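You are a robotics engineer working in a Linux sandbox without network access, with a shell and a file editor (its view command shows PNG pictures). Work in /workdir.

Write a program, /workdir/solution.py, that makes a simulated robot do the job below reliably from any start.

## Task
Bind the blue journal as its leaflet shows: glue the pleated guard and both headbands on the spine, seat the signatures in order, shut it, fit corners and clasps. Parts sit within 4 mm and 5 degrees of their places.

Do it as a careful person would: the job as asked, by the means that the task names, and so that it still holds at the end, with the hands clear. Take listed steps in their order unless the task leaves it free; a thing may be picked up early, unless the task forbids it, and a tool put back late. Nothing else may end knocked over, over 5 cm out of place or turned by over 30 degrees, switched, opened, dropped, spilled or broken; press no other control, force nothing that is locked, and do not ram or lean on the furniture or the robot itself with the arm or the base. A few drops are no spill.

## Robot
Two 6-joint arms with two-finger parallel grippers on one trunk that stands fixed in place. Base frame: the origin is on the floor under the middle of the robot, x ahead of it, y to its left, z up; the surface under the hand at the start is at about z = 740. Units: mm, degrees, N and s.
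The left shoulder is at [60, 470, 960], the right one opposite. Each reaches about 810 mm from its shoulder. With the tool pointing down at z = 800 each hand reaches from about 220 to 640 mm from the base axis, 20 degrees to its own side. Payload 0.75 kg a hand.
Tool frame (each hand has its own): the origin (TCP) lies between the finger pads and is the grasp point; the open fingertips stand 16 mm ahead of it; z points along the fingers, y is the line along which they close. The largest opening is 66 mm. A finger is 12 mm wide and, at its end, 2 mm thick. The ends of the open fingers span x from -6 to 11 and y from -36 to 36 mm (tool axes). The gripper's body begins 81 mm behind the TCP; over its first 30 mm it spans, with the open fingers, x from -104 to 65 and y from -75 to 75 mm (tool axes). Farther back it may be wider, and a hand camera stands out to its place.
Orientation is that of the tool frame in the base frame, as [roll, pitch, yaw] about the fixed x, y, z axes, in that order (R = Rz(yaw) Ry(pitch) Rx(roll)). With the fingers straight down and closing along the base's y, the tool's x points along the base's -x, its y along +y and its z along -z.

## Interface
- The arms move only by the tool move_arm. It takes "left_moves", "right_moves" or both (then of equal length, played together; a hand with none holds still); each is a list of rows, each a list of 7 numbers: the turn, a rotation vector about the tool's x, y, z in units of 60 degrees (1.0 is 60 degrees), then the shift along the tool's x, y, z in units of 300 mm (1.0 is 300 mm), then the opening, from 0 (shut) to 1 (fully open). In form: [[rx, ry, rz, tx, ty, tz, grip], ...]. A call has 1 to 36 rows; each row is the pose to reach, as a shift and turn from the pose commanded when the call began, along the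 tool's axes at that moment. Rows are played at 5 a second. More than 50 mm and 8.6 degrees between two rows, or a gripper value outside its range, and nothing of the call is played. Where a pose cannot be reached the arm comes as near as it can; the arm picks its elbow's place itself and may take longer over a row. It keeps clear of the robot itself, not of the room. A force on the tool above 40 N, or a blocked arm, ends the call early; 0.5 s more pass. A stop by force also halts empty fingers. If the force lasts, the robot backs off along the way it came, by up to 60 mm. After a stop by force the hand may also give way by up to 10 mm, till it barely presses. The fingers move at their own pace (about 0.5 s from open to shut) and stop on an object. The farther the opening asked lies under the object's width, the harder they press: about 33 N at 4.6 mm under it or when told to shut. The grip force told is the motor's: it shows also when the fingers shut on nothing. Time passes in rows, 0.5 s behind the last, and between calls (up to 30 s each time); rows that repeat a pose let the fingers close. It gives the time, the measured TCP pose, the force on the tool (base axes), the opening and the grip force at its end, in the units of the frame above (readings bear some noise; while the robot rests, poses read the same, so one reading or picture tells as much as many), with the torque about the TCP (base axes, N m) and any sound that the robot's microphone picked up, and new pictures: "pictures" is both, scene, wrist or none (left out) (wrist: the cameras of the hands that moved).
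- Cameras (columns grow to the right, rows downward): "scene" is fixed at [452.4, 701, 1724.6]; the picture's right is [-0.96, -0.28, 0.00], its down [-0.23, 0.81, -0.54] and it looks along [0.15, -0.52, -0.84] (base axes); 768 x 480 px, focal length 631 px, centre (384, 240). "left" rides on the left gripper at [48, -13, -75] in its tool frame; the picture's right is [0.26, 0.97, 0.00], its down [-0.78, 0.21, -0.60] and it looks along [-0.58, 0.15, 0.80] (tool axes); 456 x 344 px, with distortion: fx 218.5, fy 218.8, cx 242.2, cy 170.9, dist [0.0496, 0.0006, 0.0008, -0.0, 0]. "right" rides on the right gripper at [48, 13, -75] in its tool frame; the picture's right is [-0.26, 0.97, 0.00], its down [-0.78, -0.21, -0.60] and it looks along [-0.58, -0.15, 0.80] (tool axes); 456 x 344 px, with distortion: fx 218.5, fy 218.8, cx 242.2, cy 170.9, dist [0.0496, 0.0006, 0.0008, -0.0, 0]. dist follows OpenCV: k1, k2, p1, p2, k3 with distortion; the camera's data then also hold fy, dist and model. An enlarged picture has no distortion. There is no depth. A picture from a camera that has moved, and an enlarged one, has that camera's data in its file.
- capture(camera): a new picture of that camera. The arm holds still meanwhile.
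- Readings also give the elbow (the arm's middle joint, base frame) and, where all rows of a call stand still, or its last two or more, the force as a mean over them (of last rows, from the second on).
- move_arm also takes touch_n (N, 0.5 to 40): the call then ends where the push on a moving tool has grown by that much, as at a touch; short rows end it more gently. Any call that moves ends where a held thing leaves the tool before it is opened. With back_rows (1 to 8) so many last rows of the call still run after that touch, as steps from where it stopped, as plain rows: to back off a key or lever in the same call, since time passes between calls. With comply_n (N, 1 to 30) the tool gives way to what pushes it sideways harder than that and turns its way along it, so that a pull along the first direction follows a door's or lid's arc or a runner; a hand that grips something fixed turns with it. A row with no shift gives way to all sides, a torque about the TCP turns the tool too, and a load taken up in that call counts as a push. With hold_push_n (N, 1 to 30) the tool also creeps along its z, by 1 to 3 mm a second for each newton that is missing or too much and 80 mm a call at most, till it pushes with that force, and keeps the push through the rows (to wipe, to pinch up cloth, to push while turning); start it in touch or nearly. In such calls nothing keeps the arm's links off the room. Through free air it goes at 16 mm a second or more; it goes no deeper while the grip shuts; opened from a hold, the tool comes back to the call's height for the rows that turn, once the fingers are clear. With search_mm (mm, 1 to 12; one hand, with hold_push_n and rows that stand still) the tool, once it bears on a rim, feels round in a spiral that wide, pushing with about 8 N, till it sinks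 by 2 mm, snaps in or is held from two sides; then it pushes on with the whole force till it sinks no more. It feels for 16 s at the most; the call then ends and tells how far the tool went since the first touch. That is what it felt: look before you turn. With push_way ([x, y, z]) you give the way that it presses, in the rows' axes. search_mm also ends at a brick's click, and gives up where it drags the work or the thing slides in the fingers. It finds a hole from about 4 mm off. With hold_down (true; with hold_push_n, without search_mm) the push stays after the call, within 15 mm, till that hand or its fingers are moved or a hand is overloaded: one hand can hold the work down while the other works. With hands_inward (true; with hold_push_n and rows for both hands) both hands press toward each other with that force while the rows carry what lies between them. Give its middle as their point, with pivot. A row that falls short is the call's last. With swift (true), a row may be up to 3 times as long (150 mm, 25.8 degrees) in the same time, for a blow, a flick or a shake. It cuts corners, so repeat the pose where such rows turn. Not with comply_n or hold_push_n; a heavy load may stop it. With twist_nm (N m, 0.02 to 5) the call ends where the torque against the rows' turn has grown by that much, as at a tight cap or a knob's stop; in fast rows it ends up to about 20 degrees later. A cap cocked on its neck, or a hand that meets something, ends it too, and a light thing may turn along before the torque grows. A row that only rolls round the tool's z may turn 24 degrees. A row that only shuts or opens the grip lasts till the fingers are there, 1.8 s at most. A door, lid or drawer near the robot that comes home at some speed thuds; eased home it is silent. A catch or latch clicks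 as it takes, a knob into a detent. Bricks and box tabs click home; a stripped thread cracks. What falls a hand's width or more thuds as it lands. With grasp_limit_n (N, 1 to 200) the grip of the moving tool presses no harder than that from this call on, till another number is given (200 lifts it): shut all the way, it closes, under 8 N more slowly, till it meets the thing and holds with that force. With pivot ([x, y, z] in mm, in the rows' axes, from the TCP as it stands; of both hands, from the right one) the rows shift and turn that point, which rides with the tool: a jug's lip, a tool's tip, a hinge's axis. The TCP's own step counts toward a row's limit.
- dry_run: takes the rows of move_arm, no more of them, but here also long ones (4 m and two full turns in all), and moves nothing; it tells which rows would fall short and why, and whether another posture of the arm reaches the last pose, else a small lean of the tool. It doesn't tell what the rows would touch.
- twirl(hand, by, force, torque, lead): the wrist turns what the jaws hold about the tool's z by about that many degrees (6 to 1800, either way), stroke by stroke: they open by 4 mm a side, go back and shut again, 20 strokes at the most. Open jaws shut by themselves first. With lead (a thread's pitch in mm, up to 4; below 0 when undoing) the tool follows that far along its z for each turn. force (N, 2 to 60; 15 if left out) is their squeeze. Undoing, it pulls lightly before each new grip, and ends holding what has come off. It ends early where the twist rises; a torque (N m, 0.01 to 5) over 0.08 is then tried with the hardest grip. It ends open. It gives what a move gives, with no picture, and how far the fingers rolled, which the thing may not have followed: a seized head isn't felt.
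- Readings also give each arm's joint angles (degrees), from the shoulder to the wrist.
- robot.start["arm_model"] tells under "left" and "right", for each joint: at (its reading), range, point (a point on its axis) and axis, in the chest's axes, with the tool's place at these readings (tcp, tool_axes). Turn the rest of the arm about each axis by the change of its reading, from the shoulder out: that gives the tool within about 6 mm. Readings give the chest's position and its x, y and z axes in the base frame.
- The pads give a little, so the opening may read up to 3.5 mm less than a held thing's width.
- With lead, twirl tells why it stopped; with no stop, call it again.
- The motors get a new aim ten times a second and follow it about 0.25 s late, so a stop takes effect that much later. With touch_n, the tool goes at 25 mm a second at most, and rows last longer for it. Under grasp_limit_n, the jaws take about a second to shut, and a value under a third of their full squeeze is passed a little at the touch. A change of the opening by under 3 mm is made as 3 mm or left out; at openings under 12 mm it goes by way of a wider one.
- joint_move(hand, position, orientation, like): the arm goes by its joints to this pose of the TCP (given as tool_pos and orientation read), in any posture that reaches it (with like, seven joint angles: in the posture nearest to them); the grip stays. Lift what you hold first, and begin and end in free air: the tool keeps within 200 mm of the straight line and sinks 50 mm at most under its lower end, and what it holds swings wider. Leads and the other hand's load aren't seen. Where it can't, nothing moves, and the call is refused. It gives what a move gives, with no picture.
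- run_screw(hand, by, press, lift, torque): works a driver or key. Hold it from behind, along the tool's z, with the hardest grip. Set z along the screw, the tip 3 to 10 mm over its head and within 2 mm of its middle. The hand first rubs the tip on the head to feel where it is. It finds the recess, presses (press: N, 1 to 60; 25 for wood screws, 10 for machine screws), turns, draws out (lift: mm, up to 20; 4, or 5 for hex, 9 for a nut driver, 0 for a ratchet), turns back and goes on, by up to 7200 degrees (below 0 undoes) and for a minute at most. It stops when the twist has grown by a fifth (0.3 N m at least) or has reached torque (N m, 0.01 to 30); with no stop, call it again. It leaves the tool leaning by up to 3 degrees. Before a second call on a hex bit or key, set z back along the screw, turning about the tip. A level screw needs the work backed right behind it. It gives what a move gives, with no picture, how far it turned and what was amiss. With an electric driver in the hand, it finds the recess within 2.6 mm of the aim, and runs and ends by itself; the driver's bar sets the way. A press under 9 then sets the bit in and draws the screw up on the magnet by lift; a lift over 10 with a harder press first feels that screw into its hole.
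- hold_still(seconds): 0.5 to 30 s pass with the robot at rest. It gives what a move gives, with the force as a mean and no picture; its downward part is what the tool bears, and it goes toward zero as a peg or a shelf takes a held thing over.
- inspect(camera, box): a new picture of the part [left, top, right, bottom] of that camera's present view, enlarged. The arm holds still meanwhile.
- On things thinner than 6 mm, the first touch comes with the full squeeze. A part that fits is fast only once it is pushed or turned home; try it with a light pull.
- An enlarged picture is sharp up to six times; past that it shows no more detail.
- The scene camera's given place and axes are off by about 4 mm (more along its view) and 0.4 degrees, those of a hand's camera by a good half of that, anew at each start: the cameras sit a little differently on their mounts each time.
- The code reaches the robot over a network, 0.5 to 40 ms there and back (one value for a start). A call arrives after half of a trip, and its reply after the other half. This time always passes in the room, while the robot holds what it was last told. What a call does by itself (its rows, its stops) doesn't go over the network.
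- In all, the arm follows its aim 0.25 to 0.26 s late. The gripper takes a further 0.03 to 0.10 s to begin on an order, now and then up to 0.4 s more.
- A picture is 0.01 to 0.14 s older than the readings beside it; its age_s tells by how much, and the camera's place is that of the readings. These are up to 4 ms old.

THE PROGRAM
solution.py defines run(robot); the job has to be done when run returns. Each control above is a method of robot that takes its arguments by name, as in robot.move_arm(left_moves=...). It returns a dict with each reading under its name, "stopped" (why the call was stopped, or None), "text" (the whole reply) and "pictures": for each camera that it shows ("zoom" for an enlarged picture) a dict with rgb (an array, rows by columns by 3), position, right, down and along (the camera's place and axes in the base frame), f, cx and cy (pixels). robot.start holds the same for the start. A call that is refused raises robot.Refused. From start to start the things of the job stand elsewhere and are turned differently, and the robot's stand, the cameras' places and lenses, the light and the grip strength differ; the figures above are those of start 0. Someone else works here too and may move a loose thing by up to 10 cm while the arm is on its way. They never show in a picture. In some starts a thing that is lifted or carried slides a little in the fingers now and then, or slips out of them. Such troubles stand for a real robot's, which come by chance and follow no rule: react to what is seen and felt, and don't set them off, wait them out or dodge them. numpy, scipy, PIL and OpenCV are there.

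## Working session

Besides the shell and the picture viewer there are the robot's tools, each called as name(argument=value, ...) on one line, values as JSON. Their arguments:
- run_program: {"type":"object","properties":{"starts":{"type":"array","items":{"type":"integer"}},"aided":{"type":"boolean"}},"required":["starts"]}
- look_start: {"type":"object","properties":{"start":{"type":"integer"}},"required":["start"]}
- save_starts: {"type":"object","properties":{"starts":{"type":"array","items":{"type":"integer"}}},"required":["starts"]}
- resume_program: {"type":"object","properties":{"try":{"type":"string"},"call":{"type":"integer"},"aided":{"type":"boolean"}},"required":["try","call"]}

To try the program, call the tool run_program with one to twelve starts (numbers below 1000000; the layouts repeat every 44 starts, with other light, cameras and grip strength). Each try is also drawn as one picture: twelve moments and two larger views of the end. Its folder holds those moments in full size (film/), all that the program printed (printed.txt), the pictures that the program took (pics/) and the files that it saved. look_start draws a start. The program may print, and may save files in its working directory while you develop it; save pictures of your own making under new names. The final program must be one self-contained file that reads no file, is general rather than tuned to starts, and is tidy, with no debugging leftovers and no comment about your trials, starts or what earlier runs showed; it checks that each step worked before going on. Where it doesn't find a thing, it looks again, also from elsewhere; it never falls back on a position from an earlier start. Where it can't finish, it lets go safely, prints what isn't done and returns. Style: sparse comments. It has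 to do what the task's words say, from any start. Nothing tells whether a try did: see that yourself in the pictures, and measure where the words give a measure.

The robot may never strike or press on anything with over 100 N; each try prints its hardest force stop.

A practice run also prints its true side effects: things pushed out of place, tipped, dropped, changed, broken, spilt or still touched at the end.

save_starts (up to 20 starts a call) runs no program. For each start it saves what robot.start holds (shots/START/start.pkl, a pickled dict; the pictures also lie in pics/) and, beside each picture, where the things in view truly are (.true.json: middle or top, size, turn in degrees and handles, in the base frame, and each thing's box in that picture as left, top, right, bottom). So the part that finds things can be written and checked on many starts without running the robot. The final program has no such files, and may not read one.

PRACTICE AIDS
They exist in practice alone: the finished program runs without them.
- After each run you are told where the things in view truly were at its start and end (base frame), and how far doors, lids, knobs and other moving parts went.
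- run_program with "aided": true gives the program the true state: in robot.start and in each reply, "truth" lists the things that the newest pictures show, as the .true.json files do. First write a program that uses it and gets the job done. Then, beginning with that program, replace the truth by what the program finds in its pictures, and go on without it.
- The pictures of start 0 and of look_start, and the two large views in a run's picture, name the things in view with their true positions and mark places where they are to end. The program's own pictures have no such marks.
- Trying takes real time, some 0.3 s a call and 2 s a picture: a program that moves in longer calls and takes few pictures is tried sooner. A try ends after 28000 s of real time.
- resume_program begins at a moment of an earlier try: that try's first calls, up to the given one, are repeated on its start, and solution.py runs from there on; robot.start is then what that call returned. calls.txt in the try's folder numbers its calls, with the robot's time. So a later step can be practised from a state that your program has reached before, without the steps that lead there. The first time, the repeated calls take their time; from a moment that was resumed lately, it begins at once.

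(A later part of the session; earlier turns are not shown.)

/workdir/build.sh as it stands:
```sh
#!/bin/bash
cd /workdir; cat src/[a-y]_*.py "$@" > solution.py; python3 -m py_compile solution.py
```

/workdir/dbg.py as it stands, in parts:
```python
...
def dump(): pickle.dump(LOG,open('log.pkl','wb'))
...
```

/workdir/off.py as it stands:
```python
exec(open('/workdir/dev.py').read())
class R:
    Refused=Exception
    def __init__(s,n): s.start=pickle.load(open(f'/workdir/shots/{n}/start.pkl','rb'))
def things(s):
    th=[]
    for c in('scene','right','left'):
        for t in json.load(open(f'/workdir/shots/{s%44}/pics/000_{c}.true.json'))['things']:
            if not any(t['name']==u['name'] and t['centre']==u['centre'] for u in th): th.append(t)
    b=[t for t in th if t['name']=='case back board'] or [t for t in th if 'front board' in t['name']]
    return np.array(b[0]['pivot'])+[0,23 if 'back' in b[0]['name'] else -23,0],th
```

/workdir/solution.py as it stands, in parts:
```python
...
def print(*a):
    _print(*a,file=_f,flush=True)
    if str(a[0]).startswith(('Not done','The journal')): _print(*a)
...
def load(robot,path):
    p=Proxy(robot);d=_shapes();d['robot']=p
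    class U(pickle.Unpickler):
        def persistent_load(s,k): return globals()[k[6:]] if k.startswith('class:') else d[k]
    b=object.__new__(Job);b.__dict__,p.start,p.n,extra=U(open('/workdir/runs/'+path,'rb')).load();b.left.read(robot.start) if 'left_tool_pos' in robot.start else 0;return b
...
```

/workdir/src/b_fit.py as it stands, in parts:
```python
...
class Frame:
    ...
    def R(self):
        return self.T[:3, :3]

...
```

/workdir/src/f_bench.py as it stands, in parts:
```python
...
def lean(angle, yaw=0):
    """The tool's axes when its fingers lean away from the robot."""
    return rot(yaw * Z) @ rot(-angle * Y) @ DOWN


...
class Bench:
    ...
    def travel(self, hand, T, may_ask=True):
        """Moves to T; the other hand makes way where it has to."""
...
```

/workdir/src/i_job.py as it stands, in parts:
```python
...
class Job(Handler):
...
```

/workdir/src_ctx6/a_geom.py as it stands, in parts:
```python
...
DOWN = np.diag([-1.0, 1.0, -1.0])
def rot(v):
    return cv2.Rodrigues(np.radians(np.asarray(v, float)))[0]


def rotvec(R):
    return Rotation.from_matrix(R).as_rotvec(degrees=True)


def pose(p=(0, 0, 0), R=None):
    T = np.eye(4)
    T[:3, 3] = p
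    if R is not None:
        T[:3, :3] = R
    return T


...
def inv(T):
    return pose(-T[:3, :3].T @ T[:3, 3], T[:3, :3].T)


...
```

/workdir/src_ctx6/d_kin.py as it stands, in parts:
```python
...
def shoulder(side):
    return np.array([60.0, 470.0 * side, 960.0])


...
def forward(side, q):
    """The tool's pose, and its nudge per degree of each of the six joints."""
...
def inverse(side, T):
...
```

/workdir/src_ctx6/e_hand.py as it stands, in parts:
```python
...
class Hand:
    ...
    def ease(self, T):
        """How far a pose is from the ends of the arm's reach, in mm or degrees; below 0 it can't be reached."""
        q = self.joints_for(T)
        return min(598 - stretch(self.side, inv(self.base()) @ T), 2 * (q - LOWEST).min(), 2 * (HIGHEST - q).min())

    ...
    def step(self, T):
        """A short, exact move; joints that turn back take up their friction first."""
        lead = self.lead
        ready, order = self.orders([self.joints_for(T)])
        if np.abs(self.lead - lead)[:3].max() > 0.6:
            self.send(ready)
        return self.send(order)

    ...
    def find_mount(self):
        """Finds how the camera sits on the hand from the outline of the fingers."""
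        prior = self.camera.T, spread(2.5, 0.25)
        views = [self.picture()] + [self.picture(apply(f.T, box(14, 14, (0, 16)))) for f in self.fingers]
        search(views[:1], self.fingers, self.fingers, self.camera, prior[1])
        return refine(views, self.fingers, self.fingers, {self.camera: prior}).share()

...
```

run_program(starts=[2,9,14,17,5,25], aided=true)

```text
start 2: the program ran to its end; ended at 1299 s after 1020 calls; force stops 0; side effects: none; picture: runs/037_start2/film.png
truly, at the start (base frame, mm): pleated guard middle [336.0, -61.0, 757.0], turned -177.0 degrees; striped headband middle [630.0, -282.0, 754.0], turned 166.0 degrees; striped headband middle [510.0, -234.0, 756.0], turned 59.0 degrees; red tabbed signature middle [492.0, 289.0, 800.0], turned -90.0 degrees; yellow tabbed signature middle [492.0, 213.0, 800.0], turned -90.0 degrees; green tabbed signature middle [492.0, 365.0, 800.0], turned -90.0 degrees; blue tabbed signature middle [492.0, 251.0, 800.0], turned -90.0 degrees; purple tabbed signature middle [492.0, 327.0, 800.0], turned -90.0 degrees; brass corner middle [441.0, -270.0, 776.0], turned -90.0 degrees; brass corner middle [373.0, -270.0, 776.0], turned 90.0 degrees; brass corner middle [441.0, -330.0, 776.0], turned -90.0 degrees; brass corner middle [373.0, -330.0, 776.0], turned 90.0 degrees; brass clasp middle [407.0, -185.0, 760.0], turned -86.0 degrees; brass clasp middle [357.0, -185.0, 760.0], turned -95.0 degrees; case back board middle [502.0, -64.0, 772.0], turned to -0.0 degrees (shut 90.0, open 0.0); blue journal case middle [502.0, 15.0, 772.0], turned -90.0 degrees
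truly, at the end (base frame, mm): pleated guard middle [503.0, 14.0, 785.0], turned -90.0 degrees; striped headband middle [421.0, 12.0, 782.0], turned 90.0 degrees; red tabbed signature middle [502.0, 27.0, 831.0], turned -90.0 degrees; yellow tabbed signature middle [502.0, 20.0, 831.0], turned -90.0 degrees; green tabbed signature middle [502.0, 13.0, 831.0], turned -90.0 degrees; blue tabbed signature middle [502.0, 4.0, 830.0], turned -90.0 degrees; purple tabbed signature middle [503.0, -3.0, 830.0], turned -90.0 degrees; brass corner middle [426.0, 39.0, 874.0], turned 90.0 degrees; brass corner middle [576.0, 40.0, 874.0], turned -89.0 degrees; brass corner middle [427.0, -10.0, 874.0], turned 90.0 degrees; brass corner middle [577.0, -10.0, 874.0], turned -90.0 degrees; brass clasp middle [534.0, 15.0, 879.0], turned 91.0 degrees; brass clasp middle [470.0, 15.0, 879.0], turned 90.0 degrees; nozzle glue bottle middle [567.0, -321.0, 813.0], turned -90.0 degrees; case front board middle [502.0, 39.0, 830.0], turned to 89.0 degrees (shut 90.0, open 0.0); case back board middle [502.0, -11.0, 830.0], turned to 91.3 degrees (shut 90.0, open 0.0)
truly, parts that move: case back board turns from 90 (shut) to 0 (open) degrees: -0 at the start, -0 to 91.3 on the way, 91.3 at the end; case front board turns from 90 (shut) to 0 (open) degrees: -0 at the start, -0 to 90.6 on the way, 89 at the end
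The journal is bound.

start 9: the program ran to its end; ended at 1448 s after 1156 calls; force stops 0; side effects: none; picture: runs/037_start9/film.png
truly, at the start (base frame, mm): pleated guard middle [477.0, -70.0, 757.0], turned -88.0 degrees; striped headband middle [594.0, -148.0, 744.0], turned -126.0 degrees; striped headband middle [459.0, -204.0, 756.0], turned 90.0 degrees; red tabbed signature middle [442.0, 389.0, 800.0], turned -90.0 degrees; yellow tabbed signature middle [442.0, 313.0, 800.0], turned -90.0 degrees; green tabbed signature middle [442.0, 465.0, 800.0], turned -90.0 degrees; blue tabbed signature middle [442.0, 351.0, 800.0], turned -90.0 degrees; purple tabbed signature middle [442.0, 427.0, 800.0], turned -90.0 degrees; brass corner middle [391.0, -170.0, 776.0], turned -90.0 degrees; brass corner middle [323.0, -170.0, 776.0], turned 90.0 degrees; brass corner middle [391.0, -230.0, 776.0], turned -90.0 degrees; brass corner middle [323.0, -230.0, 776.0], turned 90.0 degrees; brass clasp middle [357.0, -85.0, 760.0], turned -86.0 degrees; brass clasp middle [307.0, -85.0, 760.0], turned -95.0 degrees; case back board middle [452.0, 36.0, 772.0], turned to -0.0 degrees (shut 90.0, open 0.0); case front board middle [452.0, 194.0, 772.0], turned to -0.0 degrees (shut 90.0, open 0.0)
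truly, at the end (base frame, mm): pleated guard middle [456.0, 119.0, 784.0], turned -89.0 degrees; striped headband middle [374.0, 117.0, 782.0], turned 91.0 degrees; red tabbed signature middle [456.0, 133.0, 830.0], turned -89.0 degrees; yellow tabbed signature middle [456.0, 125.0, 830.0], turned -89.0 degrees; green tabbed signature middle [456.0, 118.0, 830.0], turned -89.0 degrees; blue tabbed signature middle [456.0, 111.0, 830.0], turned -89.0 degrees; purple tabbed signature middle [456.0, 104.0, 830.0], turned -89.0 degrees; brass corner middle [380.0, 144.0, 874.0], turned 91.0 degrees; brass corner middle [529.0, 146.0, 874.0], turned -89.0 degrees; brass corner middle [381.0, 93.0, 874.0], turned 91.0 degrees; brass corner middle [530.0, 96.0, 874.0], turned -88.0 degrees; brass clasp middle [486.0, 120.0, 879.0], turned 91.0 degrees; brass clasp middle [422.0, 119.0, 879.0], turned 91.0 degrees; case front board middle [455.0, 144.0, 830.0], turned to 89.0 degrees (shut 90.0, open 0.0); nozzle glue bottle middle [519.0, -221.0, 813.0], turned -90.0 degrees; case back board middle [456.0, 94.0, 830.0], turned to 90.9 degrees (shut 90.0, open 0.0)
truly, parts that move: case back board turns from 90 (shut) to 0 (open) degrees: -0 at the start, -0 to 90.9 on the way, 90.9 at the end; case front board turns from 90 (shut) to 0 (open) degrees: -0 at the start, -0 to 90.4 on the way, 89 at the end
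The journal is bound.

start 14: the program ran to its end; ended at 1318 s after 1052 calls; force stops 0; side effects: none; picture: runs/037_start14/film.png
truly, at the start (base frame, mm): pleated guard middle [477.0, -70.0, 757.0], turned -88.0 degrees; striped headband middle [332.0, -253.0, 756.0], turned -174.0 degrees; striped headband middle [419.0, -295.0, 744.0], turned -33.0 degrees; red tabbed signature middle [442.0, 389.0, 800.0], turned -90.0 degrees; yellow tabbed signature middle [442.0, 313.0, 800.0], turned -90.0 degrees; green tabbed signature middle [442.0, 465.0, 800.0], turned -90.0 degrees; blue tabbed signature middle [442.0, 351.0, 800.0], turned -90.0 degrees; purple tabbed signature middle [442.0, 427.0, 800.0], turned -90.0 degrees; brass corner middle [391.0, -170.0, 776.0], turned -90.0 degrees; brass corner middle [323.0, -170.0, 776.0], turned 90.0 degrees; brass corner middle [391.0, -230.0, 776.0], turned -90.0 degrees; brass corner middle [323.0, -230.0, 776.0], turned 90.0 degrees; brass clasp middle [357.0, -85.0, 760.0], turned -86.0 degrees; brass clasp middle [307.0, -85.0, 760.0], turned -95.0 degrees; case back board middle [452.0, 36.0, 772.0], turned to -0.0 degrees (shut 90.0, open 0.0); blue journal case middle [452.0, 115.0, 772.0], turned -90.0 degrees
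truly, at the end (base frame, mm): pleated guard middle [454.0, 116.0, 784.0], turned -92.0 degrees; striped headband middle [373.0, 118.0, 782.0], turned -91.0 degrees; red tabbed signature middle [453.0, 133.0, 830.0], turned -92.0 degrees; yellow tabbed signature middle [453.0, 123.0, 830.0], turned -92.0 degrees; green tabbed signature middle [453.0, 115.0, 830.0], turned -92.0 degrees; blue tabbed signature middle [453.0, 108.0, 830.0], turned -92.0 degrees; purple tabbed signature middle [453.0, 101.0, 830.0], turned -92.0 degrees; brass corner middle [379.0, 145.0, 874.0], turned 89.0 degrees; brass corner middle [528.0, 141.0, 874.0], turned -91.0 degrees; brass corner middle [378.0, 95.0, 874.0], turned 89.0 degrees; brass corner middle [527.0, 92.0, 874.0], turned -91.0 degrees; brass clasp middle [420.0, 119.0, 879.0], turned 88.0 degrees; brass clasp middle [483.0, 118.0, 879.0], turned 89.0 degrees; nozzle glue bottle middle [518.0, -221.0, 813.0], turned -90.0 degrees; case front board middle [454.0, 142.0, 830.0], turned to 89.1 degrees (shut 90.0, open 0.0); case back board middle [452.0, 92.0, 830.0], turned to 91.1 degrees (shut 90.0, open 0.0)
truly, parts that move: case back board turns from 90 (shut) to 0 (open) degrees: -0 at the start, -0 to 91.1 on the way, 91.1 at the end; case front board turns from 90 (shut) to 0 (open) degrees: -0 at the start, -0 to 90.4 on the way, 89.1 at the end
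The journal is bound.

start 17: the program ran to its end; ended at 620 s after 449 calls; force stops 0; side effects: none; picture: runs/037_start17/film.png
truly, at the start (base frame, mm): pleated guard middle [362.0, -33.0, 757.0], turned 166.0 degrees; striped headband middle [344.0, -301.0, 756.0], turned -161.0 degrees; striped headband middle [627.0, -236.0, 755.0], turned 180.0 degrees; red tabbed signature middle [492.0, 289.0, 800.0], turned -90.0 degrees; yellow tabbed signature middle [492.0, 213.0, 800.0], turned -90.0 degrees; green tabbed signature middle [492.0, 365.0, 800.0], turned -90.0 degrees; blue tabbed signature middle [492.0, 251.0, 800.0], turned -90.0 degrees; purple tabbed signature middle [492.0, 327.0, 800.0], turned -90.0 degrees; brass corner middle [441.0, -270.0, 776.0], turned -90.0 degrees; brass corner middle [373.0, -270.0, 776.0], turned 90.0 degrees; brass corner middle [441.0, -330.0, 776.0], turned -90.0 degrees; brass corner middle [373.0, -330.0, 776.0], turned 90.0 degrees; brass clasp middle [530.0, -178.0, 760.0], turned 164.0 degrees; brass clasp middle [357.0, -185.0, 760.0], turned -95.0 degrees; case front board middle [502.0, 94.0, 772.0], turned to -0.0 degrees (shut 90.0, open 0.0); blue journal case middle [502.0, 15.0, 772.0], turned -90.0 degrees
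truly, at the end (base frame, mm): pleated guard middle [504.0, 14.0, 784.0], turned -90.0 degrees; striped headband middle [345.0, -301.0, 756.0], turned -160.0 degrees; striped headband middle [433.0, -195.0, 756.0], turned -60.0 degrees; red tabbed signature middle [492.0, 289.0, 800.0], turned -90.0 degrees; yellow tabbed signature middle [492.0, 213.0, 800.0], turned -90.0 degrees; green tabbed signature middle [494.0, 362.0, 800.0], turned -90.0 degrees; blue tabbed signature middle [492.0, 251.0, 800.0], turned -90.0 degrees; purple tabbed signature middle [492.0, 325.0, 800.0], turned -90.0 degrees; brass corner middle [443.0, -270.0, 776.0], turned -90.0 degrees; brass corner middle [374.0, -270.0, 776.0], turned 90.0 degrees; brass corner middle [443.0, -330.0, 776.0], turned -90.0 degrees; brass corner middle [374.0, -330.0, 776.0], turned 90.0 degrees; brass clasp middle [531.0, -178.0, 760.0], turned 165.0 degrees; brass clasp middle [358.0, -185.0, 760.0], turned -95.0 degrees; case front board middle [502.0, 94.0, 772.0], turned to -0.0 degrees (shut 90.0, open 0.0); nozzle glue bottle middle [568.0, -320.0, 813.0], turned -90.0 degrees
truly, parts that move: case front board turns from 90 (shut) to 0 (open) degrees: -0 at the start, -0 to -0 on the way, -0 at the end; case back board turns from 90 (shut) to 0 (open) degrees: -0 at the start, -0 to -0 on the way, -0 at the end
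Not done: a headband; a headband; the red signature; the yellow signature; the green signature; the blue signature; the purple signature; shutting the front board; shutting the back board; squaring the boards; a clasp; a clasp; a corner; a corner; a corner; a corner; the last check of the boards

start 5: the program ran to its end; ended at 541 s after 388 calls; force stops 0; side effects: none; picture: runs/037_start5/film.png
truly, at the start (base frame, mm): pleated guard middle [294.0, 178.0, 757.0], turned -1.0 degrees; striped headband middle [445.0, -225.0, 756.0], turned 7.0 degrees; striped headband middle [571.0, -193.0, 756.0], turned 67.0 degrees; red tabbed signature middle [442.0, 389.0, 800.0], turned -90.0 degrees; yellow tabbed signature middle [442.0, 313.0, 800.0], turned -90.0 degrees; green tabbed signature middle [442.0, 465.0, 800.0], turned -90.0 degrees; blue tabbed signature middle [442.0, 351.0, 800.0], turned -90.0 degrees; purple tabbed signature middle [442.0, 427.0, 800.0], turned -90.0 degrees; brass corner middle [392.0, -170.0, 776.0], turned -90.0 degrees; brass corner middle [323.0, -170.0, 776.0], turned 90.0 degrees; brass corner middle [392.0, -230.0, 776.0], turned -90.0 degrees; brass corner middle [323.0, -230.0, 776.0], turned 90.0 degrees; brass clasp middle [357.0, -85.0, 760.0], turned -86.0 degrees; brass clasp middle [307.0, -85.0, 760.0], turned -95.0 degrees; case back board middle [452.0, 36.0, 772.0], turned to -0.0 degrees (shut 90.0, open 0.0); blue journal case middle [452.0, 115.0, 772.0], turned -90.0 degrees
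truly, at the end (base frame, mm): pleated guard middle [294.0, 177.0, 757.0], turned -1.0 degrees; striped headband middle [447.0, -225.0, 756.0], turned 7.0 degrees; striped headband middle [475.0, -114.0, 752.0], turned 92.0 degrees; red tabbed signature middle [442.0, 387.0, 800.0], turned -90.0 degrees; yellow tabbed signature middle [442.0, 311.0, 800.0], turned -90.0 degrees; green tabbed signature middle [444.0, 463.0, 800.0], turned -90.0 degrees; blue tabbed signature middle [442.0, 349.0, 800.0], turned -90.0 degrees; purple tabbed signature middle [442.0, 424.0, 800.0], turned -90.0 degrees; brass corner middle [393.0, -170.0, 776.0], turned -90.0 degrees; brass corner middle [324.0, -171.0, 776.0], turned 90.0 degrees; brass corner middle [393.0, -230.0, 776.0], turned -90.0 degrees; brass corner middle [324.0, -231.0, 776.0], turned 90.0 degrees; brass clasp middle [358.0, -86.0, 760.0], turned -86.0 degrees; brass clasp middle [308.0, -86.0, 760.0], turned -95.0 degrees; nozzle glue bottle middle [519.0, -220.0, 813.0], turned -90.0 degrees; case front board middle [452.0, 194.0, 772.0], turned to -0.0 degrees (shut 90.0, open 0.0)
truly, parts that move: case back board turns from 90 (shut) to 0 (open) degrees: -0 at the start, -0 to -0 on the way, -0 at the end; case front board turns from 90 (shut) to 0 (open) degrees: -0 at the start, -0 to -0 on the way, -0 at the end
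Not done: laying out guard and headbands; gluing; the pleated guard; a headband; a headband; the red signature; the yellow signature; the green signature; the blue signature; the purple signature; shutting the front board; shutting the back board; squaring the boards; a clasp; a clasp; a corner; a corner; a corner; a corner; the last check of the boards

start 25: the program ran to its end; ended at 1399 s after 1132 calls; force stops 0; side effects: none; picture: runs/037_start25/film.png
truly, at the start (base frame, mm): pleated guard middle [325.0, 27.0, 754.0], turned 2.0 degrees; striped headband middle [464.0, -310.0, 756.0], turned -146.0 degrees; striped headband middle [489.0, -200.0, 756.0], turned -9.0 degrees; red tabbed signature middle [492.0, 339.0, 800.0], turned -90.0 degrees; yellow tabbed signature middle [492.0, 263.0, 800.0], turned -90.0 degrees; green tabbed signature middle [492.0, 415.0, 800.0], turned -90.0 degrees; blue tabbed signature middle [492.0, 301.0, 800.0], turned -90.0 degrees; purple tabbed signature middle [492.0, 377.0, 800.0], turned -90.0 degrees; brass corner middle [441.0, -220.0, 776.0], turned -90.0 degrees; brass corner middle [373.0, -220.0, 776.0], turned 90.0 degrees; brass corner middle [441.0, -280.0, 776.0], turned -90.0 degrees; brass corner middle [373.0, -280.0, 776.0], turned 90.0 degrees; brass clasp middle [489.0, -133.0, 760.0], turned -102.0 degrees; brass clasp middle [401.0, -131.0, 760.0], turned 155.0 degrees; case back board middle [502.0, -14.0, 772.0], turned to -0.0 degrees (shut 90.0, open 0.0); case front board middle [502.0, 144.0, 772.0], turned to -0.0 degrees (shut 90.0, open 0.0)
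truly, at the end (base frame, mm): pleated guard middle [504.0, 68.0, 784.0], turned 91.0 degrees; striped headband middle [423.0, 67.0, 782.0], turned 91.0 degrees; red tabbed signature middle [503.0, 85.0, 830.0], turned -89.0 degrees; yellow tabbed signature middle [504.0, 75.0, 830.0], turned -89.0 degrees; green tabbed signature middle [504.0, 68.0, 830.0], turned -89.0 degrees; blue tabbed signature middle [504.0, 61.0, 830.0], turned -89.0 degrees; purple tabbed signature middle [505.0, 53.0, 830.0], turned -89.0 degrees; brass corner middle [429.0, 94.0, 874.0], turned 91.0 degrees; brass corner middle [578.0, 97.0, 874.0], turned -88.0 degrees; brass corner middle [429.0, 45.0, 874.0], turned 91.0 degrees; brass corner middle [579.0, 47.0, 874.0], turned -89.0 degrees; brass clasp middle [536.0, 72.0, 879.0], turned 91.0 degrees; brass clasp middle [471.0, 71.0, 879.0], turned -89.0 degrees; nozzle glue bottle middle [569.0, -269.0, 813.0], turned -90.0 degrees; case front board middle [504.0, 94.0, 830.0], turned to 89.3 degrees (shut 90.0, open 0.0); case back board middle [504.0, 45.0, 830.0], turned to 91.2 degrees (shut 90.0, open 0.0)
truly, parts that move: case back board turns from 90 (shut) to 0 (open) degrees: -0 at the start, -0 to 91.3 on the way, 91.2 at the end; case front board turns from 90 (shut) to 0 (open) degrees: -0 at the start, -0 to 90.3 on the way, 89.3 at the end
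Not done: the last check of the boards
```

```bash
cd /workdir && ./lp 17 0 5 150 | tail -60
```

```text
== 0 finding the binding board c0 t 0 cpu 0
== 1 tidying the parts c19 t 14 cpu 3
lead 3 0.71 [131.5 -251] band [128.5 -251.3 -20.7] y180 T32
lead 4 0.77 [32.8 -190.1] clasp [27.5 -193.8 -14.2] y164 T0
second 6 0.72 [128.5 -251.3] band [125.5 -250.8 -19.3] y180 T28
lead 8 0.77 [-137.8 -41.1] guard [-139.5 -47.7 -16.4] y166 T0
lead 9 0.75 [-156.8 -315.9] band [-157.7 -315.5 -18.1] y20 T0
lead 10 0.77 [-143.3 -197.4] clasp [-144.1 -199 -14.2] y85 T0
second 12 0.79 [-139.5 -47.7] guard [-140.9 -48 -16.4] y166 T0
second 14 0.76 [-157.7 -315.5] band [-157.9 -316.3 -18.1] y20 T0
band c11 a8 [12.3 40][0 0 11]; take gap=6.80 band est=[625.3 -244.9 755.6][0 27.6] true=[628 -237 755]y179T27
lower band est=[429.8 -203.2 754.9][0 -0.1] true=[432 -195 756]y-60T0
parts clasp [27.5 -193.8 -14.2] y164 T0; band [-68.9 -210.4 -18.1] y119 T0; guard [-140.9 -48 -16.4] y166 T0; clasp [-144.1 -199 -14.2] y85 T0; band [
== 2 laying out guard and bands c70 t 97 cpu 22
drag miss=[-0.1 -0.1 0 0 0 0] p=[384.4 -0.1 774]
guard c3 a2 [10 10][0 0 9]; band c18 a8 [40 40][-4 0 15]; band c13 a3 [30 30][4 0 15]; band c3 a1 [10 10][-2 0 10]; band c6 a3 [25 25][-2 0 10]; == 3 gluing c109 t 148 cpu 29
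glue bottle c4 a1 [25 25][0 0 70]; take gap=32.40 bottle est=[449.3 -334.8 812.7][-1.2 -0.5] true=[452 -327 813]y-90T2
lower bottle est=[450 -334.6 813.3][-1.1 -0.8] true=[452 -327 813]y-89T1
== 4 the guard c217 t 294 cpu 38
guard c3 a2 [10 10][0 0 9]; take gap=36.80 guard est=[244 -48 757.5][0 0] true=[248 -41 758]y166T0
lower guard est=[385 -0.6 783.3][-0.2 -0.1] true=[389 7 784]y-90T0
fitted share=0.74 mm=0.55 degrees=0.48 guard est=[384.8 -0.4 783.3][0 -0.4] true=[389 7 784]y-90T0
band c20 a8 [40 40][-4 0 15]; band c14 a3 [30 30][4 0 15]; at travel:1099 < reach_for:1528 < take:1511 < fetch:1828 < fit:1878 < fit_band:1923
lead 72 0.71 [-158.1 -316.6] band [-157.8 -316.4 -18.1] y20 T0
second 74 0.74 [-157.8 -316.4] band [-157.6 -316.3 -18.1] y20 T0
band c21 a8 [39.9 40][-4 0 15]; band c14 a3 [30 30][4 0 15]; at travel:1099 < reach_for:1528 < take:1511 < fetch:1828 < fit:1878 < fit_band:1923
== 5 a band c320 t 439 cpu 59
lead 80 0.71 [-157.9 -316.2] band [-157.5 -316.2 -18.1] y20 T0
second 82 0.74 [-157.5 -316.2] band [-157.6 -316.2 -18.1] y20 T0
band c21 a8 [39.9 39.9][-4 0 15]; band c14 a3 [30 29.9][4 0 15]; at travel:1099 < reach_for:1528 < take:1511 < fetch:1828 < fit:1878 < fit_band:1923
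== 5 a band c350 t 482 cpu 68
lead 88 0.72 [-157.6 -316.6] band [-157.9 -316.1 -18.1] y20 T0
second 90 0.74 [-157.9 -316.1] band [-157.7 -316.3 -18.1] y20 T0
band c20 a8 [39.9 39.9][-4 0 15]; band c14 a3 [30 29.9][4 0 15]; at travel:1099 < reach_for:1528 < take:1511 < fetch:1828 < fit:1878 < fit_band:1923
lead 96 0.72 [-157.6 -316.5] band [-157.9 -316.1 -18.1] y20 T0
second 98 0.73 [-157.9 -316.1] band [-157.6 -316.3 -18.1] y20 T0
band c20 a8 [39.9 39.9][-4 0 15]; band c14 a3 [30 29.9][4 0 15]; at travel:1099 < reach_for:1528 < take:1511 < fetch:1828 < fit:1878 < fit_band:1923
Trouble: the right arm fell short on its way
drag miss=[1.5 0.3 0 0 0 0.1] p=[501 6.4 774]
== end clock 620 cpu 90
```

```bash
cd /workdir && ./lp 5 0 5 150 | tail -50; echo; ./lg 25 '' 200 21 21 | tail -30
```

```text
second 8 0.71 [119 -309] band [119.3 -308.6 -18.1] y67 T0
lead 10 0.52 [-217.2 -102.1] guard [-225.6 -98.6 -24.4] y180 T0
lead 11 0.50 [-158 8.8] guard [-157.8 63.5 -16.4] y179 T0
lead 12 0.32 [174.5 -289.7] clasp [168 -292.5 -22.1] y113 T0
lead 13 0.75 [-143.7 -200.8] clasp [-144.8 -199.1 -14.2] y85 T0
second 15 0.37 [-225.6 -98.6] guard [-227.5 -104.9 -24.4] y180 T0
second 17 0.68 [-157.8 63.5] guard [-157.5 63 -16.4] y179 T0
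band; band; band twist=28 c3 a3 [5 5][0 0 13]; take gap=34.30 band est=[571.6 -205.2 756.1][0 0.1] true=[571 -193 756]y67T0
lead 23 0.50 [129.6 -208.6] band [128.3 -209 -23.7] y129 T105
second 25 0.50 [128.3 -209] band [130.6 -207.2 -24.4] y127 T103
band; band c9 a5 [28.4 40][-4.5 0 10]; take gap=34.80 band est=[583.5 -103.8 750][-64.7 80.2] true=[582 -91 749]y127T104
lower band est=[474.6 -125.2 752.8][-0.7 89.7] true=[474 -114 752]y92T92
parts clasp [-96 -200.9 -14.2] y95 T0; band [-7.9 -341.1 -18.1] y6 T0; clasp [-144.8 -199.1 -14.2] y85 T0; guard [-157.5 63 -16.4] y179 T0; band [21.5
drag miss=[-0.7 0.6 0 0 0 0] p=[364.3 0.6 774]
guard; guard; guard; guard twist=28 c3 a2 [20 20][0 0 9]; at travel:1099 < reach_for:1526 < take:1511 < rearrange:1648 < <genexpr>:1782 < ready:1782
Trouble: the right arm fell short on its way
>> REFUSED joint_move it found no way there; nothing moved
== 2 laying out guard and bands c171 t 263 cpu 86
lead 43 00 [-188.7 -226.7] guard [-180.3 -224.4 -32.3] y180 T3
lead 45 00 [-164.3 2.9] guard [-172.8 -4.8 -19] y166 T7
lead 46 00 [-103.3 14] guard [-103.2 10.8 -18] y85 T0
lead 49 00 [-197.2 -304.9] guard [-205.2 -305.5 -18.3] y21 T4
lead 53 00 [-195.4 -300.8] guard [-235.7 -273.6 -16] y57 T11
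lead 55 00 [-164.5 144.1] guard [-178.2 148.7 -17.9] y18 T8
Trouble: a guard is not to be found
== 2 laying out guard and bands c214 t 318 cpu 95
lead 59 00 [-188.2 -228] guard [-180.7 -223.7 -25.6] y180 T3
lead 61 00 [-165.4 0] guard [-170.5 -3.5 -16.9] y165 T9
lead 62 00 [-103.5 15.8] guard [-102 12.6 -18] y85 T0
lead 65 0.31 [-195.2 -310] guard [-202.8 -307.3 -24.4] y180 T0
lead 69 00 [-195.4 -303.8] guard [-234.3 -273.1 -21.4] y50 T4
lead 71 00 [-163.1 147.1] guard [-181.1 152 -18.1] y20 T7
Trouble: a guard is not to be found
== 2 laying out guard and bands c257 t 373 cpu 104
lead 75 00 [-186.8 -227] guard [-181.5 -229.6 -24.5] y0 T0
lead 77 00 [-165.6 -1.6] guard [-170.8 -4.1 -16.8] y165 T9
lead 78 00 [-103.4 15.8] guard [-100.9 11.2 -18] y85 T0
lead 81 00 [-196.9 -309] guard [-198.4 -301 -24.4] y16 T0
lead 85 00 [-196.2 -301.1] guard [-236.3 -274.5 -18.1] y60 T6
lead 87 00 [-165.4 148.3] guard [-185.2 154 -18.8] y24 T6
== 2 laying out guard and bands c300 t 427 cpu 113
lead 91 00 [-187.2 -223] guard [-181.6 -223.4 -24.5] y0 T0
lead 93 00 [-164 2.1] guard [-180.8 -7 -21.8] y178 T8
lead 94 00 [-103.5 19.4] guard [-102.9 8.3 -18] y85 T0
lead 97 00 [-196.5 -308.4] guard [-205.6 -304.4 -19.7] y21 T4
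lead 101 00 [-196.1 -304.1] guard [-236 -272.2 -19.8] y59 T6
lead 103 0.44 [-162.5 140.7] guard [-157.4 138.9 -16.4] y179 T0
at travel:1097 < spot_parts:1374 < survey:1391 < need:1394 < lay_out:1797
Trouble: the right arm has no free way
drag miss=[0.8 -1.4 0 0 0 0.2] p=[453.9 102.7 774]

== 20 a corner call 954 clock 1172 cpu 133
  plan what=corner n=19 cost=6.13 awk=2.01 slants=[25.0 25.1] at=[-8.0 0 -5.0] open=27.20
  look283 0.83 | tool [0.2 -0.5 0 0 0 -0.1] | corner 0.81 [-0.3 -0.1 -0.2 0.4 1.3 -0.1]
  look285 0.84 | tool [-0.3 0 -0.7 0 -0.1 -0.1] | corner 0.85 [0.1 0.1 0.3 0 0.5 -0.1]
  take end=[0.3 -0.5 0.8 0 -0.2 -0.3] gap=6.70 what=corner est=[254.0 -343.4 776.5][0.3 1.8] true=[260.0 -342.0 776.0]y91T0
  look289 0.81 | tool [0.4 0 -0.2 -0.2 -0.1 -0.1] | tool [-0.3 0.8 0.6 0.1 0 -0.1] | corner 0.77 [-0.2 -0.1 0.4 0 0.3 -0.1] | case 0.82 [0.1 -0.2 0 0 0 0.1] | front board 0.79 [0 0 0 0 0 0] | back boa
  look293 0.8 | tool [-0.4 -0.2 -0.8 0.1 -0.1 0] | tool [-0.1 0 0.1 0 0 0] | corner 0.75 [-0.1 0 0.1 0 0 0.1] | case 0.82 [-0.1 -0.1 0 0 0 0] | front board 0.82 [0 0 0 0 0 0] | back board 0.83 [0 0 0 
  bring miss=[0.3 -0.3 -0.2 0.1 -0.1 0] what=corner est=[456.6 -17.1 902.8][-1.5 0] true=[462.0 -16.0 903.0]y-88T3
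  lower miss=[0.4 0.7 -0.6 0.1 -0.2 -0.1] what=corner est=[457.4 -16.6 874.0][-1.3 -0.3] true=[463.0 -16.0 874.0]y-88T2
  look297 0.71 | tool [-0.7 -0.5 1.2 0 -0.4 -0.1] | tool [-2.3 0.1 -0.2 0.2 0.2 0] | corner 0.76 [1.2 -1.0 -0.6 -0.2 0.1 0.4] | case 0.70 [-1.9 0.2 0 0 0 0.2] | front board 0.79 [0 0 0 0.2 0 0] | back
  fitted share=0.76 mm=2.02 degrees=0.40 what=corner est=[456.8 -17.2 873.5][-1.5 -0.2] true=[463.0 -15.0 874.0]y-88T1 true [89.5, 91.1]
== 21 the last check of the boards call 999 clock 1230 cpu 139
== 21 the last check of the boards call 1020 clock 1262 cpu 144
  look302 0.68 | tool [0.3 0 0.1 -0.1 0.1 -0.2] | case 0.67 [0.2 0.3 0 0 0 0] | front board 0.68 [0 0 0 0 0 0] | back board 0.74 [0 0 0 0.1 0 0]
  square angles=[88.9 91.2] true [89.5, 91.1]
  plan what=front board n=59 cost=5.12 awk=4.12 slants=[25.1 25.0] at=[0 108.0 -2.0] open=24
  at travel:1097 < set_upright:2043 < square:2033
Trouble: the right arm has no free way
  find what=binding board share=0.76 p=[382.6 0.8 774.0] yaw=0.11
  find what=case share=0.74 p=[382.3 2.9 774.1] yaw=1.22
== 21 the last check of the boards call 1037 clock 1283 cpu 148
== 21 the last check of the boards call 1055 clock 1304 cpu 152
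  look308 0.68 | tool [0 -0.5 0.2 -0.1 0.1 0] | case 0.67 [-0.1 0.1 0 0 0 0.1] | front board 0.70 [0 0 0 0 0 0] | back board 0.72 [0 0 0 0.1 0 0]
  square angles=[88.9 91.2] true [89.5, 91.1]
  plan what=front board n=59 cost=5.09 awk=4.09 slants=[25.0 25.0] at=[0 108.0 -2.0] open=24
  at travel:1097 < set_upright:2043 < square:2033
Trouble: the right arm has no free way
  find what=binding board share=0.75 p=[382.3 0.4 774.0] yaw=0.10
  find what=case share=0.74 p=[382.0 2.6 774.1] yaw=1.22
== 21 the last check of the boards call 1072 clock 1325 cpu 155
```

```bash
cd /workdir && grep -n -A3 -B3 'out of reach\|fell short\|REFUSED' runs/037_start17/log.txt | cut -c1-220 | head -40; echo ....; grep -n -A3 -B3 'out of reach\|fell short\|REFUSED' runs/037_start5/log.txt | cut -c1-220 | head -40; cat lg
```

```text
74-  plan what=headband n=470.00 cost=14.21 awk=3.69 slants=[30.0 30.0] at=[4.0 0.0 15.0] open=56.00
75-  look68 0.74 | tool [-0.0 0.3 0.1 0.0 0.2 -0.1] | headband 0.71 [-0.5 0.1 -0.1 -0.1 -0.0 -0.6]
76-  at travel:1099 < reach_for:1528 < take:1511 < fetch:1828 < fit:1878 < fit_band:1923
77:Trouble: the right arm fell short on its way
78-  find what=binding board share=0.73 p=[384.6 -1.4 774.0] yaw=-0.04
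79-  find what=case share=0.76 p=[384.5 -0.9 774.1] yaw=-0.04
80-== 5 a headband call 291 clock 395 cpu 48
--
87-  plan what=headband n=474.00 cost=14.12 awk=3.55 slants=[30.0 30.0] at=[4.0 0.0 15.0] open=56.00
88-  look76 0.75 | tool [-1.3 -0.5 0.2 0.0 0.1 -0.4] | headband 0.72 [-0.7 0.3 -0.0 -0.0 -0.0 -0.9]
89-  at travel:1099 < reach_for:1528 < take:1511 < fetch:1828 < fit:1878 < fit_band:1923
90:Trouble: the right arm fell short on its way
91-  find what=binding board share=0.73 p=[384.6 -1.3 774.0] yaw=-0.04
92-  find what=case share=0.76 p=[384.5 -0.8 774.0] yaw=-0.04
93-== 5 a headband call 320 clock 439 cpu 59
--
100-  plan what=headband n=474.00 cost=14.18 awk=3.55 slants=[30.0 29.9] at=[4.0 0.0 15.0] open=56.00
101-  look84 0.75 | tool [-1.2 -0.4 0.3 -0.0 0.1 -0.3] | headband 0.72 [-0.8 0.1 -0.0 -0.0 -0.0 -0.8]
102-  at travel:1099 < reach_for:1528 < take:1511 < fetch:1828 < fit:1878 < fit_band:1923
103:Trouble: the right arm fell short on its way
104:  >> REFUSED joint_move it found no way there; nothing moved
105-  find what=binding board share=0.73 p=[384.7 -1.2 774.0] yaw=-0.04
106-  find what=case share=0.76 p=[384.5 -0.7 774.0] yaw=-0.04
107-== 5 a headband call 350 clock 482 cpu 68
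--
114-  plan what=headband n=474.00 cost=14.17 awk=3.56 slants=[30.0 29.9] at=[4.0 0.0 15.0] open=56.00
115-  look92 0.75 | tool [-1.0 -0.3 0.5 0.1 0.2 -0.3] | headband 0.72 [-0.7 0.3 -0.0 -0.0 -0.0 -0.9]
116-  at travel:1099 < reach_for:1528 < take:1511 < fetch:1828 < fit:1878 < fit_band:1923
117:Trouble: the right arm fell short on its way
118-  find what=binding board share=0.73 p=[384.7 -1.1 774.0] yaw=-0.05
119-  find what=case share=0.76 p=[384.5 -0.6 774.0] yaw=-0.04
120-== 5 a headband call 379 clock 524 cpu 78
--
127-  plan what=headband n=474.00 cost=14.16 awk=3.56 slants=[30.0 29.9] at=[4.0 0.0 15.0] open=56.00
128-  look100 0.75 | tool [-1.1 -0.3 0.4 -0.0 0.1 -0.3] | headband 0.72 [-0.8 0.2 -0.0 -0.0 -0.0 -0.8]
129-  at travel:1099 < reach_for:1528 < take:1511 < fetch:1828 < fit:1878 < fit_band:1923
130:Trouble: the right arm fell short on its way
131-  find what=binding board share=0.73 p=[384.7 -1.0 774.0] yaw=-0.05
132-  find what=case share=0.76 p=[384.5 -0.4 774.0] yaw=-0.04
133-  look102 0.73 | tool [0.8 0.0 -0.1 -0.1 -0.0 -0.0]
....
57-  plan what=pleated guard n=672.00
58-  plan what=pleated guard n=1567.00 twist=28.00 cost=3.75 awk=2.91 slants=[20.0 20.0] at=[0.0 0.0 9.0] open=66.00
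59-  at travel:1099 < reach_for:1526 < take:1511 < rearrange:1648 < <genexpr>:1782 < ready:1782
60:Trouble: the right arm fell short on its way
61:  >> REFUSED joint_move it found no way there; nothing moved
62-  find what=binding board share=0.73 p=[365.3 -0.8 774.0] yaw=-0.06
63-  find what=case share=0.90 p=[364.9 -1.9 774.0] yaw=-0.11
64-== 2 laying out guard and headbands call 171 clock 263 cpu 86
#!/bin/bash
# lg START [grep-regex] [width] [from-regex] [to-regex]: the newest log of that start
d=$(ls -d /workdir/runs/*_start$1 | tail -1); sed -n "/${4:-.}/,/${5:-ZZZZ}/p" $d/log.txt | grep -vE '^  >> [0-9]+ [a-z_]+  stops so far' | sed -E 's/ ?\(the readings are from.*//; s/; the commanded pose.*//; s/-0\.0/0/g; s/([ [])0\.0/\10/g; s/\.00\b//g' | grep -E "${2:-.}" | cut -c1-${3:-200}
```

View /workdir/runs/037_start5/film.png

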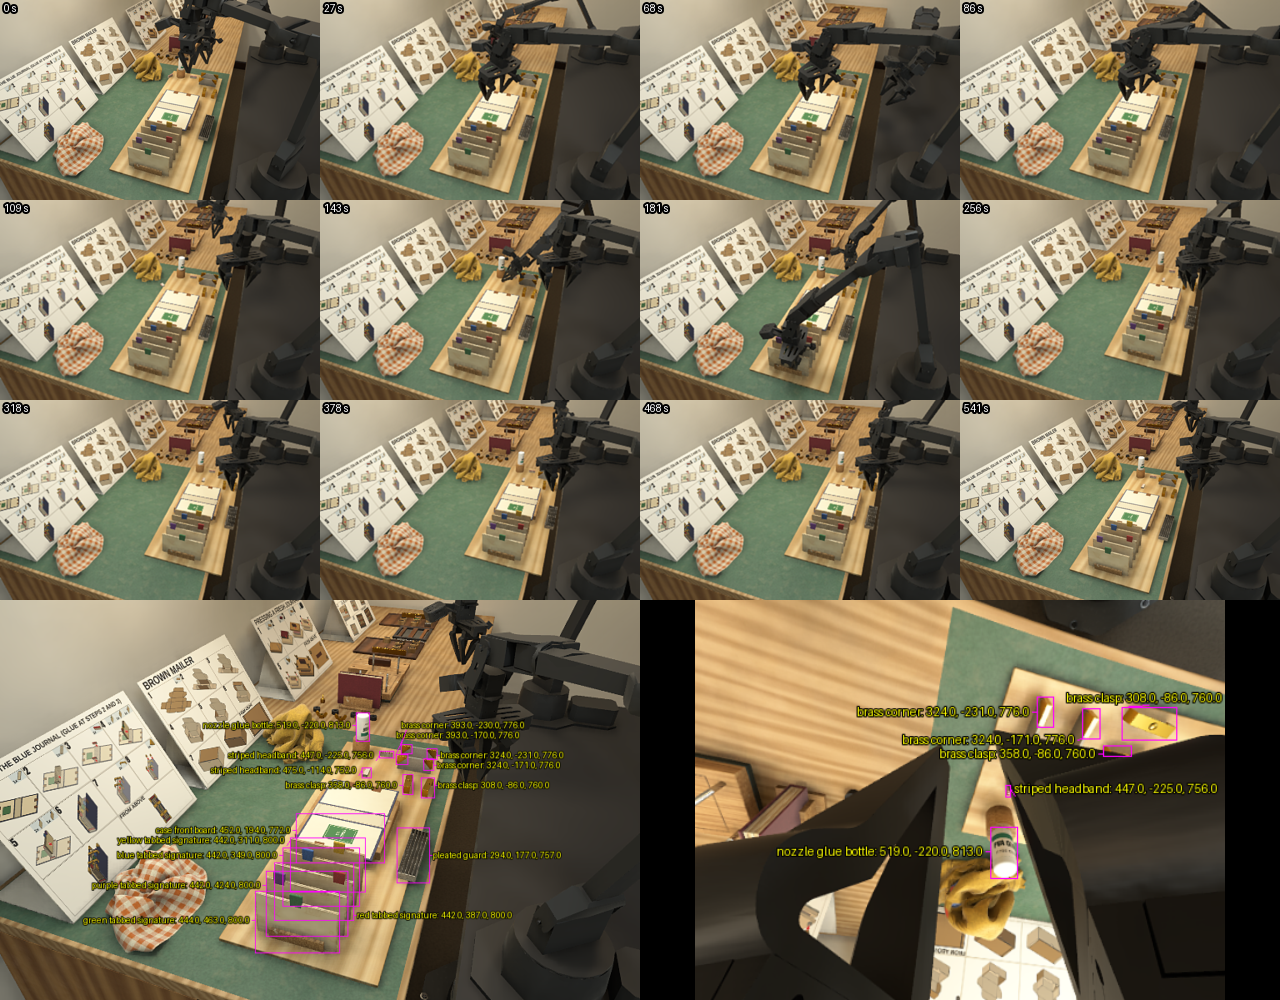

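```bash
cd /workdir && ls runs/037_start5 | head -30 | tr '\n' ' '; sed -n '155,172p' runs/037_start5/calls.txt | cut -c1-260; echo; sed -n '272,284p' runs/037_start17/calls.txt | cut -c1-260; cat rep.py | head -40; cat t31.py
```

```text
calls.txt ck_0_0.pkl ck_1_19.pkl ck_2_111.pkl ck_2_171.pkl ck_2_214.pkl ck_2_257.pkl ck_2_300.pkl film film.png log.pkl log.txt pics printed.txt solution.py truth.pkl 155 244.5 s inspect
156 245.3 s joint_move
157 247.2 s move_arm
158 248.2 s move_arm
159 249.0 s move_arm
160 250.9 s move_arm
161 252.3 s move_arm
162 255.7 s move_arm
163 256.5 s joint_move
164 257.2 s joint_move
165 260.2 s move_arm
166 263.0 s move_arm
167 263.0 s inspect
168 263.9 s inspect
169 264.0 s inspect
170 264.3 s inspect
171 264.8 s inspect
172 266.1 s move_arm

272 366.7 s inspect
273 371.5 s move_arm
274 372.2 s joint_move
275 377.0 s move_arm
276 377.0 s inspect
277 377.2 s inspect
278 378.9 s move_arm
279 378.9 s inspect
280 379.7 s joint_move
281 380.4 s joint_move
282 382.4 s move_arm
283 383.9 s move_arm
284 387.7 s move_arm
# offline replay of logged views
import pickle,glob,sys,time
exec(open('/workdir/dev.py').read())
def getlog(s):
    d=s if '/' in str(s) else sorted(glob.glob(f'/workdir/runs/*_start{s}'))[-1]
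    return pickle.load(open(d+'/log.pkl','rb'))
def getview(l):
    p=l['pic'];return View(dict(rgb=cv2.imdecode(p['jpg'],1),f=p['f'],cx=p['cx'],cy=p['cy']),Frame(l['cam']))
SH={'table':TABLE,'binding board':BOARD,'case':SPINE,'front board':FRONT,'back board':BACK,'corner':CORNER,'glue bottle':BOTTLE,'pleated guard':GUARD,'headband':BAND,'clasp':CLASP,'arm':LIMB,**{f'{c} signature':s for c,s in SIGNATURES.items()}}
def getbench(l,skip=()):
    b=object.__new__(Job);W=[];nf=0;npalm=0
    for n,T in l['world']:
        if n=='finger': s=FINGERS[nf%2];nf+=1
        elif n=='palm': s=palm_shape((1,-1)[npalm]);npalm+=1
        else: s=SH[n]
        if n not in skip: W.append(Body(n,s,T))
    b.table,b.board,b.spine=W[:3];b.covers=W[3:5];b.everything=lambda:W;b.parts=[];b.W=W
    for x in W[2:]: x.attach(b.board)
    return b
def brief(b,p):
    T=inv(b.board.T)@p.T
    return f"{np.round(apply(T,p.shape.middle),1)} y{np.degrees(np.arctan2(T[1,1],T[0,1]))%180:.0f} T{np.degrees(np.arccos(min(T[2,2],1))):.0f}"
def overlay(v,edges):
    im=cv2.resize(v.rgb,None,fx=1.5,fy=1.5,interpolation=cv2.INTER_CUBIC);S=1.5
    for e in edges:
        if e.view is v:
            for (a,b),w in zip(v.project(e.points())[0],e.match(1.0)[1]): cv2.circle(im,(int(((a+.5)*S-.5)*16),int(((b+.5)*S-.5)*16)),16,(0,255,0) if w>.5 else (255,0,255),-1,cv2.LINE_AA,4)
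    return im
# offline plan feasibility on all shown layouts (no robot)
exec(open('/workdir/off.py').read())
class J(Job):
    def survey(s,shapes=LOOSE):
        for p in s.gone:
            if p.shape in shapes or 1:
                T=inv(s.board.T)@p.was;m=apply(T,p.shape.middle)
                R=rot(-tipping(T))@T[:3,:3]
                p.local=s.resting(p.shape,m,R);s.parts.append(p);s.out.append('refind')
        s.gone=[]
    def doubt(s,p): s.parts.remove(p);p.was=p.T;s.gone.append(p)
    def drag(s,goal):
        rides=[p for p in s.parts if p.shape in LOOSE and p.corners[:,2].min()>LEVEL+DECK-1.5]
        s.unsettle();s.board.T=goal;s.out.append('drag')
        for p in rides: p.was=p.T
    def take(s,h,p,g,*a): s.cur=p;s.h=h
    def set_down(s,h,local,up=10): s.cur.local=local;s.out.append(f"{h.name[0]}:{s.cur.name[:4]}({s.last:.0f}{s.tw and 'tw'}){'' if local[2,2]>.9 else 'side'}")
    def see(s,*a,**k): pass
    def note(s,kind,v,hand=None,**k):
        if kind=='plan': s.last=k.get('cost',99);s.tw=k.get('twist','');s.plans.append((k['what'][:4],round(s.last,1)))
for n in map(int,sys.argv[1:]):
    c,th=things(n);b=J(R(n));b.gone=[];b.out=[];b.plans=[];b.board.T=b.table.T=pose(c);t0=time.time()
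    for t in th:
        for key,sh in(('guard',GUARD),('headband',BAND),('clasp',CLASP)):
            if key in t['name']:
                R0=rot((t['yaw']+90)*Z)
                b.add(LOOSE[sh][0],sh,b.resting(sh,np.array(t['centre'])-c,R0@ON_SIDE if t.get('tilt',0)>60 else R0),FLAT)
    try:
        b.tidy();b.station(b.right);b.survey();b.need=lambda sh:b.survey();b.plans=[];b.lay_out();k=[p for p in b.plans]
        b.plans=[];b.ready(CLASP,[b.spine.T@pose([32,0,112])@t for t in(np.eye(4),HALF_TURN)],2)
        print(n,*b.out,'|',*[f'{a}{c}' for a,c in k[-5:]+b.plans[-2:]],f'{time.time()-t0:.0f}s')
    except Trouble as e: print(n,*b.out,'FAIL',e,b.plans)
```

```bash
cd /workdir && ls runs | tail -12 | tr '\n' ' '; d=$(ls -d runs/035*|head -1); head -c 2500 $d/printed.txt; tail -32 $d/solution.py; python3 - <<'E'
import pickle
s=pickle.load(open('shots/0/start.pkl','rb'))
for j in s['arm_model']['right']['joints'] if 'joints' in s['arm_model']['right'] else s['arm_model']['right'].items(): print(j)
E
```

```text
034_start9 035_start14 036_start14 036_start17 036_start2 036_start9 037_start14 037_start17 037_start2 037_start25 037_start5 037_start9 every row is in reach
right hand would fall short: row 2 (row 2: the arm would meet the robot's body; short by 58.0 mm and 0.0 degrees; no clear posture reaches the last pose from here)
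-120 790 [194, 216, 278, 282]
-120 880 [124, 124, 124, 124]
-40 790 [194, 216, 278, 282]
-40 880 [124, 124, 124, 124]
40 790 [400, 216, 278, 282]
40 880 [400, 124, 124, 124]
right hand would fall short: row 1, 2 (row 1: the arm is stretched; short by 48.0 mm and 0.0 degrees; no clear posture reaches the last pose from here; it does with the tool turned by [30.0, 0.0, 0.0] degrees about the base axes)
            if not self.attempt(step):
                undone = [name for name, _ in steps[k:]]
                break
        if not self.attempt(self.slide_back, 3):
            undone.append('putting things back')
        self.attempt(self.park, 2)
        undone += self.flaws
        print('Not done: ' + '; '.join(undone) if undone else 'The journal is bound.')


def run(robot):
    Job(robot).work()
def run(robot):
    b=Job(robot);h=b.right;first=True
    for y in(-120,-40,40):
      for z in(790,880):
        out=[]
        for s in(0,20,40,55):
            lo,hi=120,400
            def ok(x):
                T=pose([x,y,z],lean(s));A=pose([400,y,z],lean(s));rows=[]
                for P in(A,T):
                    D=inv(h.told)@P;rows.append([*(rotvec(D[:3,:3])/60).tolist(),*(D[:3,3]/300).tolist(),1])
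                return robot.dry_run(right_moves=rows)['text']
            if first: print(ok(400)[:300]);print(ok(140)[:500]);first=False
            while hi-lo>6:
                m=(lo+hi)/2;t=ok(m)
                if 'body' in t or 'itself' in t or 'short' in t: lo=m;why=t
                else: hi=m
            out.append(round(hi))
        print(y,z,out)
    print(why[:400])
('at', [53.43, 23.18, 0.0, 66.45, -0.02, 91.35, 53.08])
('range', [[-175.0, 175.0], [-104.0, 70.0], [0.0, 0.0], [2.0, 178.0], [-175.0, 175.0], [-105.0, 126.0], [-175.0, 175.0]])
('point', [[60.0, -470.0, -48.1], [60.0, -470.0, 0.0], [60.0, -470.0, 0.0], [163.0, -331.2, 252.4], [282.1, -170.6, 253.7], [341.7, -90.3, 254.3], [340.7, -91.8, 149.6]])
('axis', [[0.0, 0.0, 1.0], [-0.8031, 0.5959, 0.0], [0.0, 0.0, 0.0], [-0.8031, 0.5959, 0.0], [0.5959, 0.8031, 0.0066], [-0.8031, 0.5959, -0.0003], [-0.0099, -0.0139, -0.9999]])
('slides', [False, False, False, False, False, False, False])
('tcp', [339.8, -93.1, 54.6])
('tool_axes', [[-0.9999, -0.0052, 0.0092], [-0.0053, 0.9999, -0.0138], [-0.0091, -0.0139, -0.9999]])
```

```bash
cd /workdir && cp -r src src_ctx7 && cat > p1.py <<'E'

def run(robot):
    import pickle,time
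    b=Job(robot);out=[];rng=np.random.default_rng(SEED)
    for h in b.hands:
        h.find_mount()
    for h in (b.right,):
        o=h.mate;R=rot(60*o.side*Z);b.travel(o,pose(shoulder(o.side)+R@[270,0,60],R@lean(0)))
        b.travel(h,pose([380,200*h.side,950],lean(0)));h.step(h.tool.T);t0=time.time()
        while len(out)<2500:
            p=rng.uniform([130,-640,745],[420,200,1000]);p[2]=min(p[2],rng.uniform(745,1100));p[1]*=-h.side
            a=rng.uniform(0,2*np.pi);s=60*np.sqrt(rng.uniform())
            T=pose(p,rot(s*np.array([np.cos(a),np.sin(a),0]))@rot(rng.uniform(-150,150)*Z)@DOWN)
            if h.ease(T)<0: continue
            q0,q=inverse(h.side,h.aim),inverse(h.side,T);rows=[]
            for t in (.25,.5,.75,1):
                D=inv(h.aim)@forward(h.side,q0+(q-q0)*t)[0];rows.append([*(rotvec(D[:3,:3])/60).tolist(),*(D[:3,3]/300).tolist(),1])
            try: t=robot.dry_run(**{h.name+'_moves':rows})['text']
            except robot.Refused as e: t='REF '+str(e)
            out.append((h.side,T,t))
        print(time.time()-t0)
    pickle.dump(out,open('probe.pkl','wb'))
SEED=int(1)
E
./build.sh p1.py
```

```text
(no output)
```

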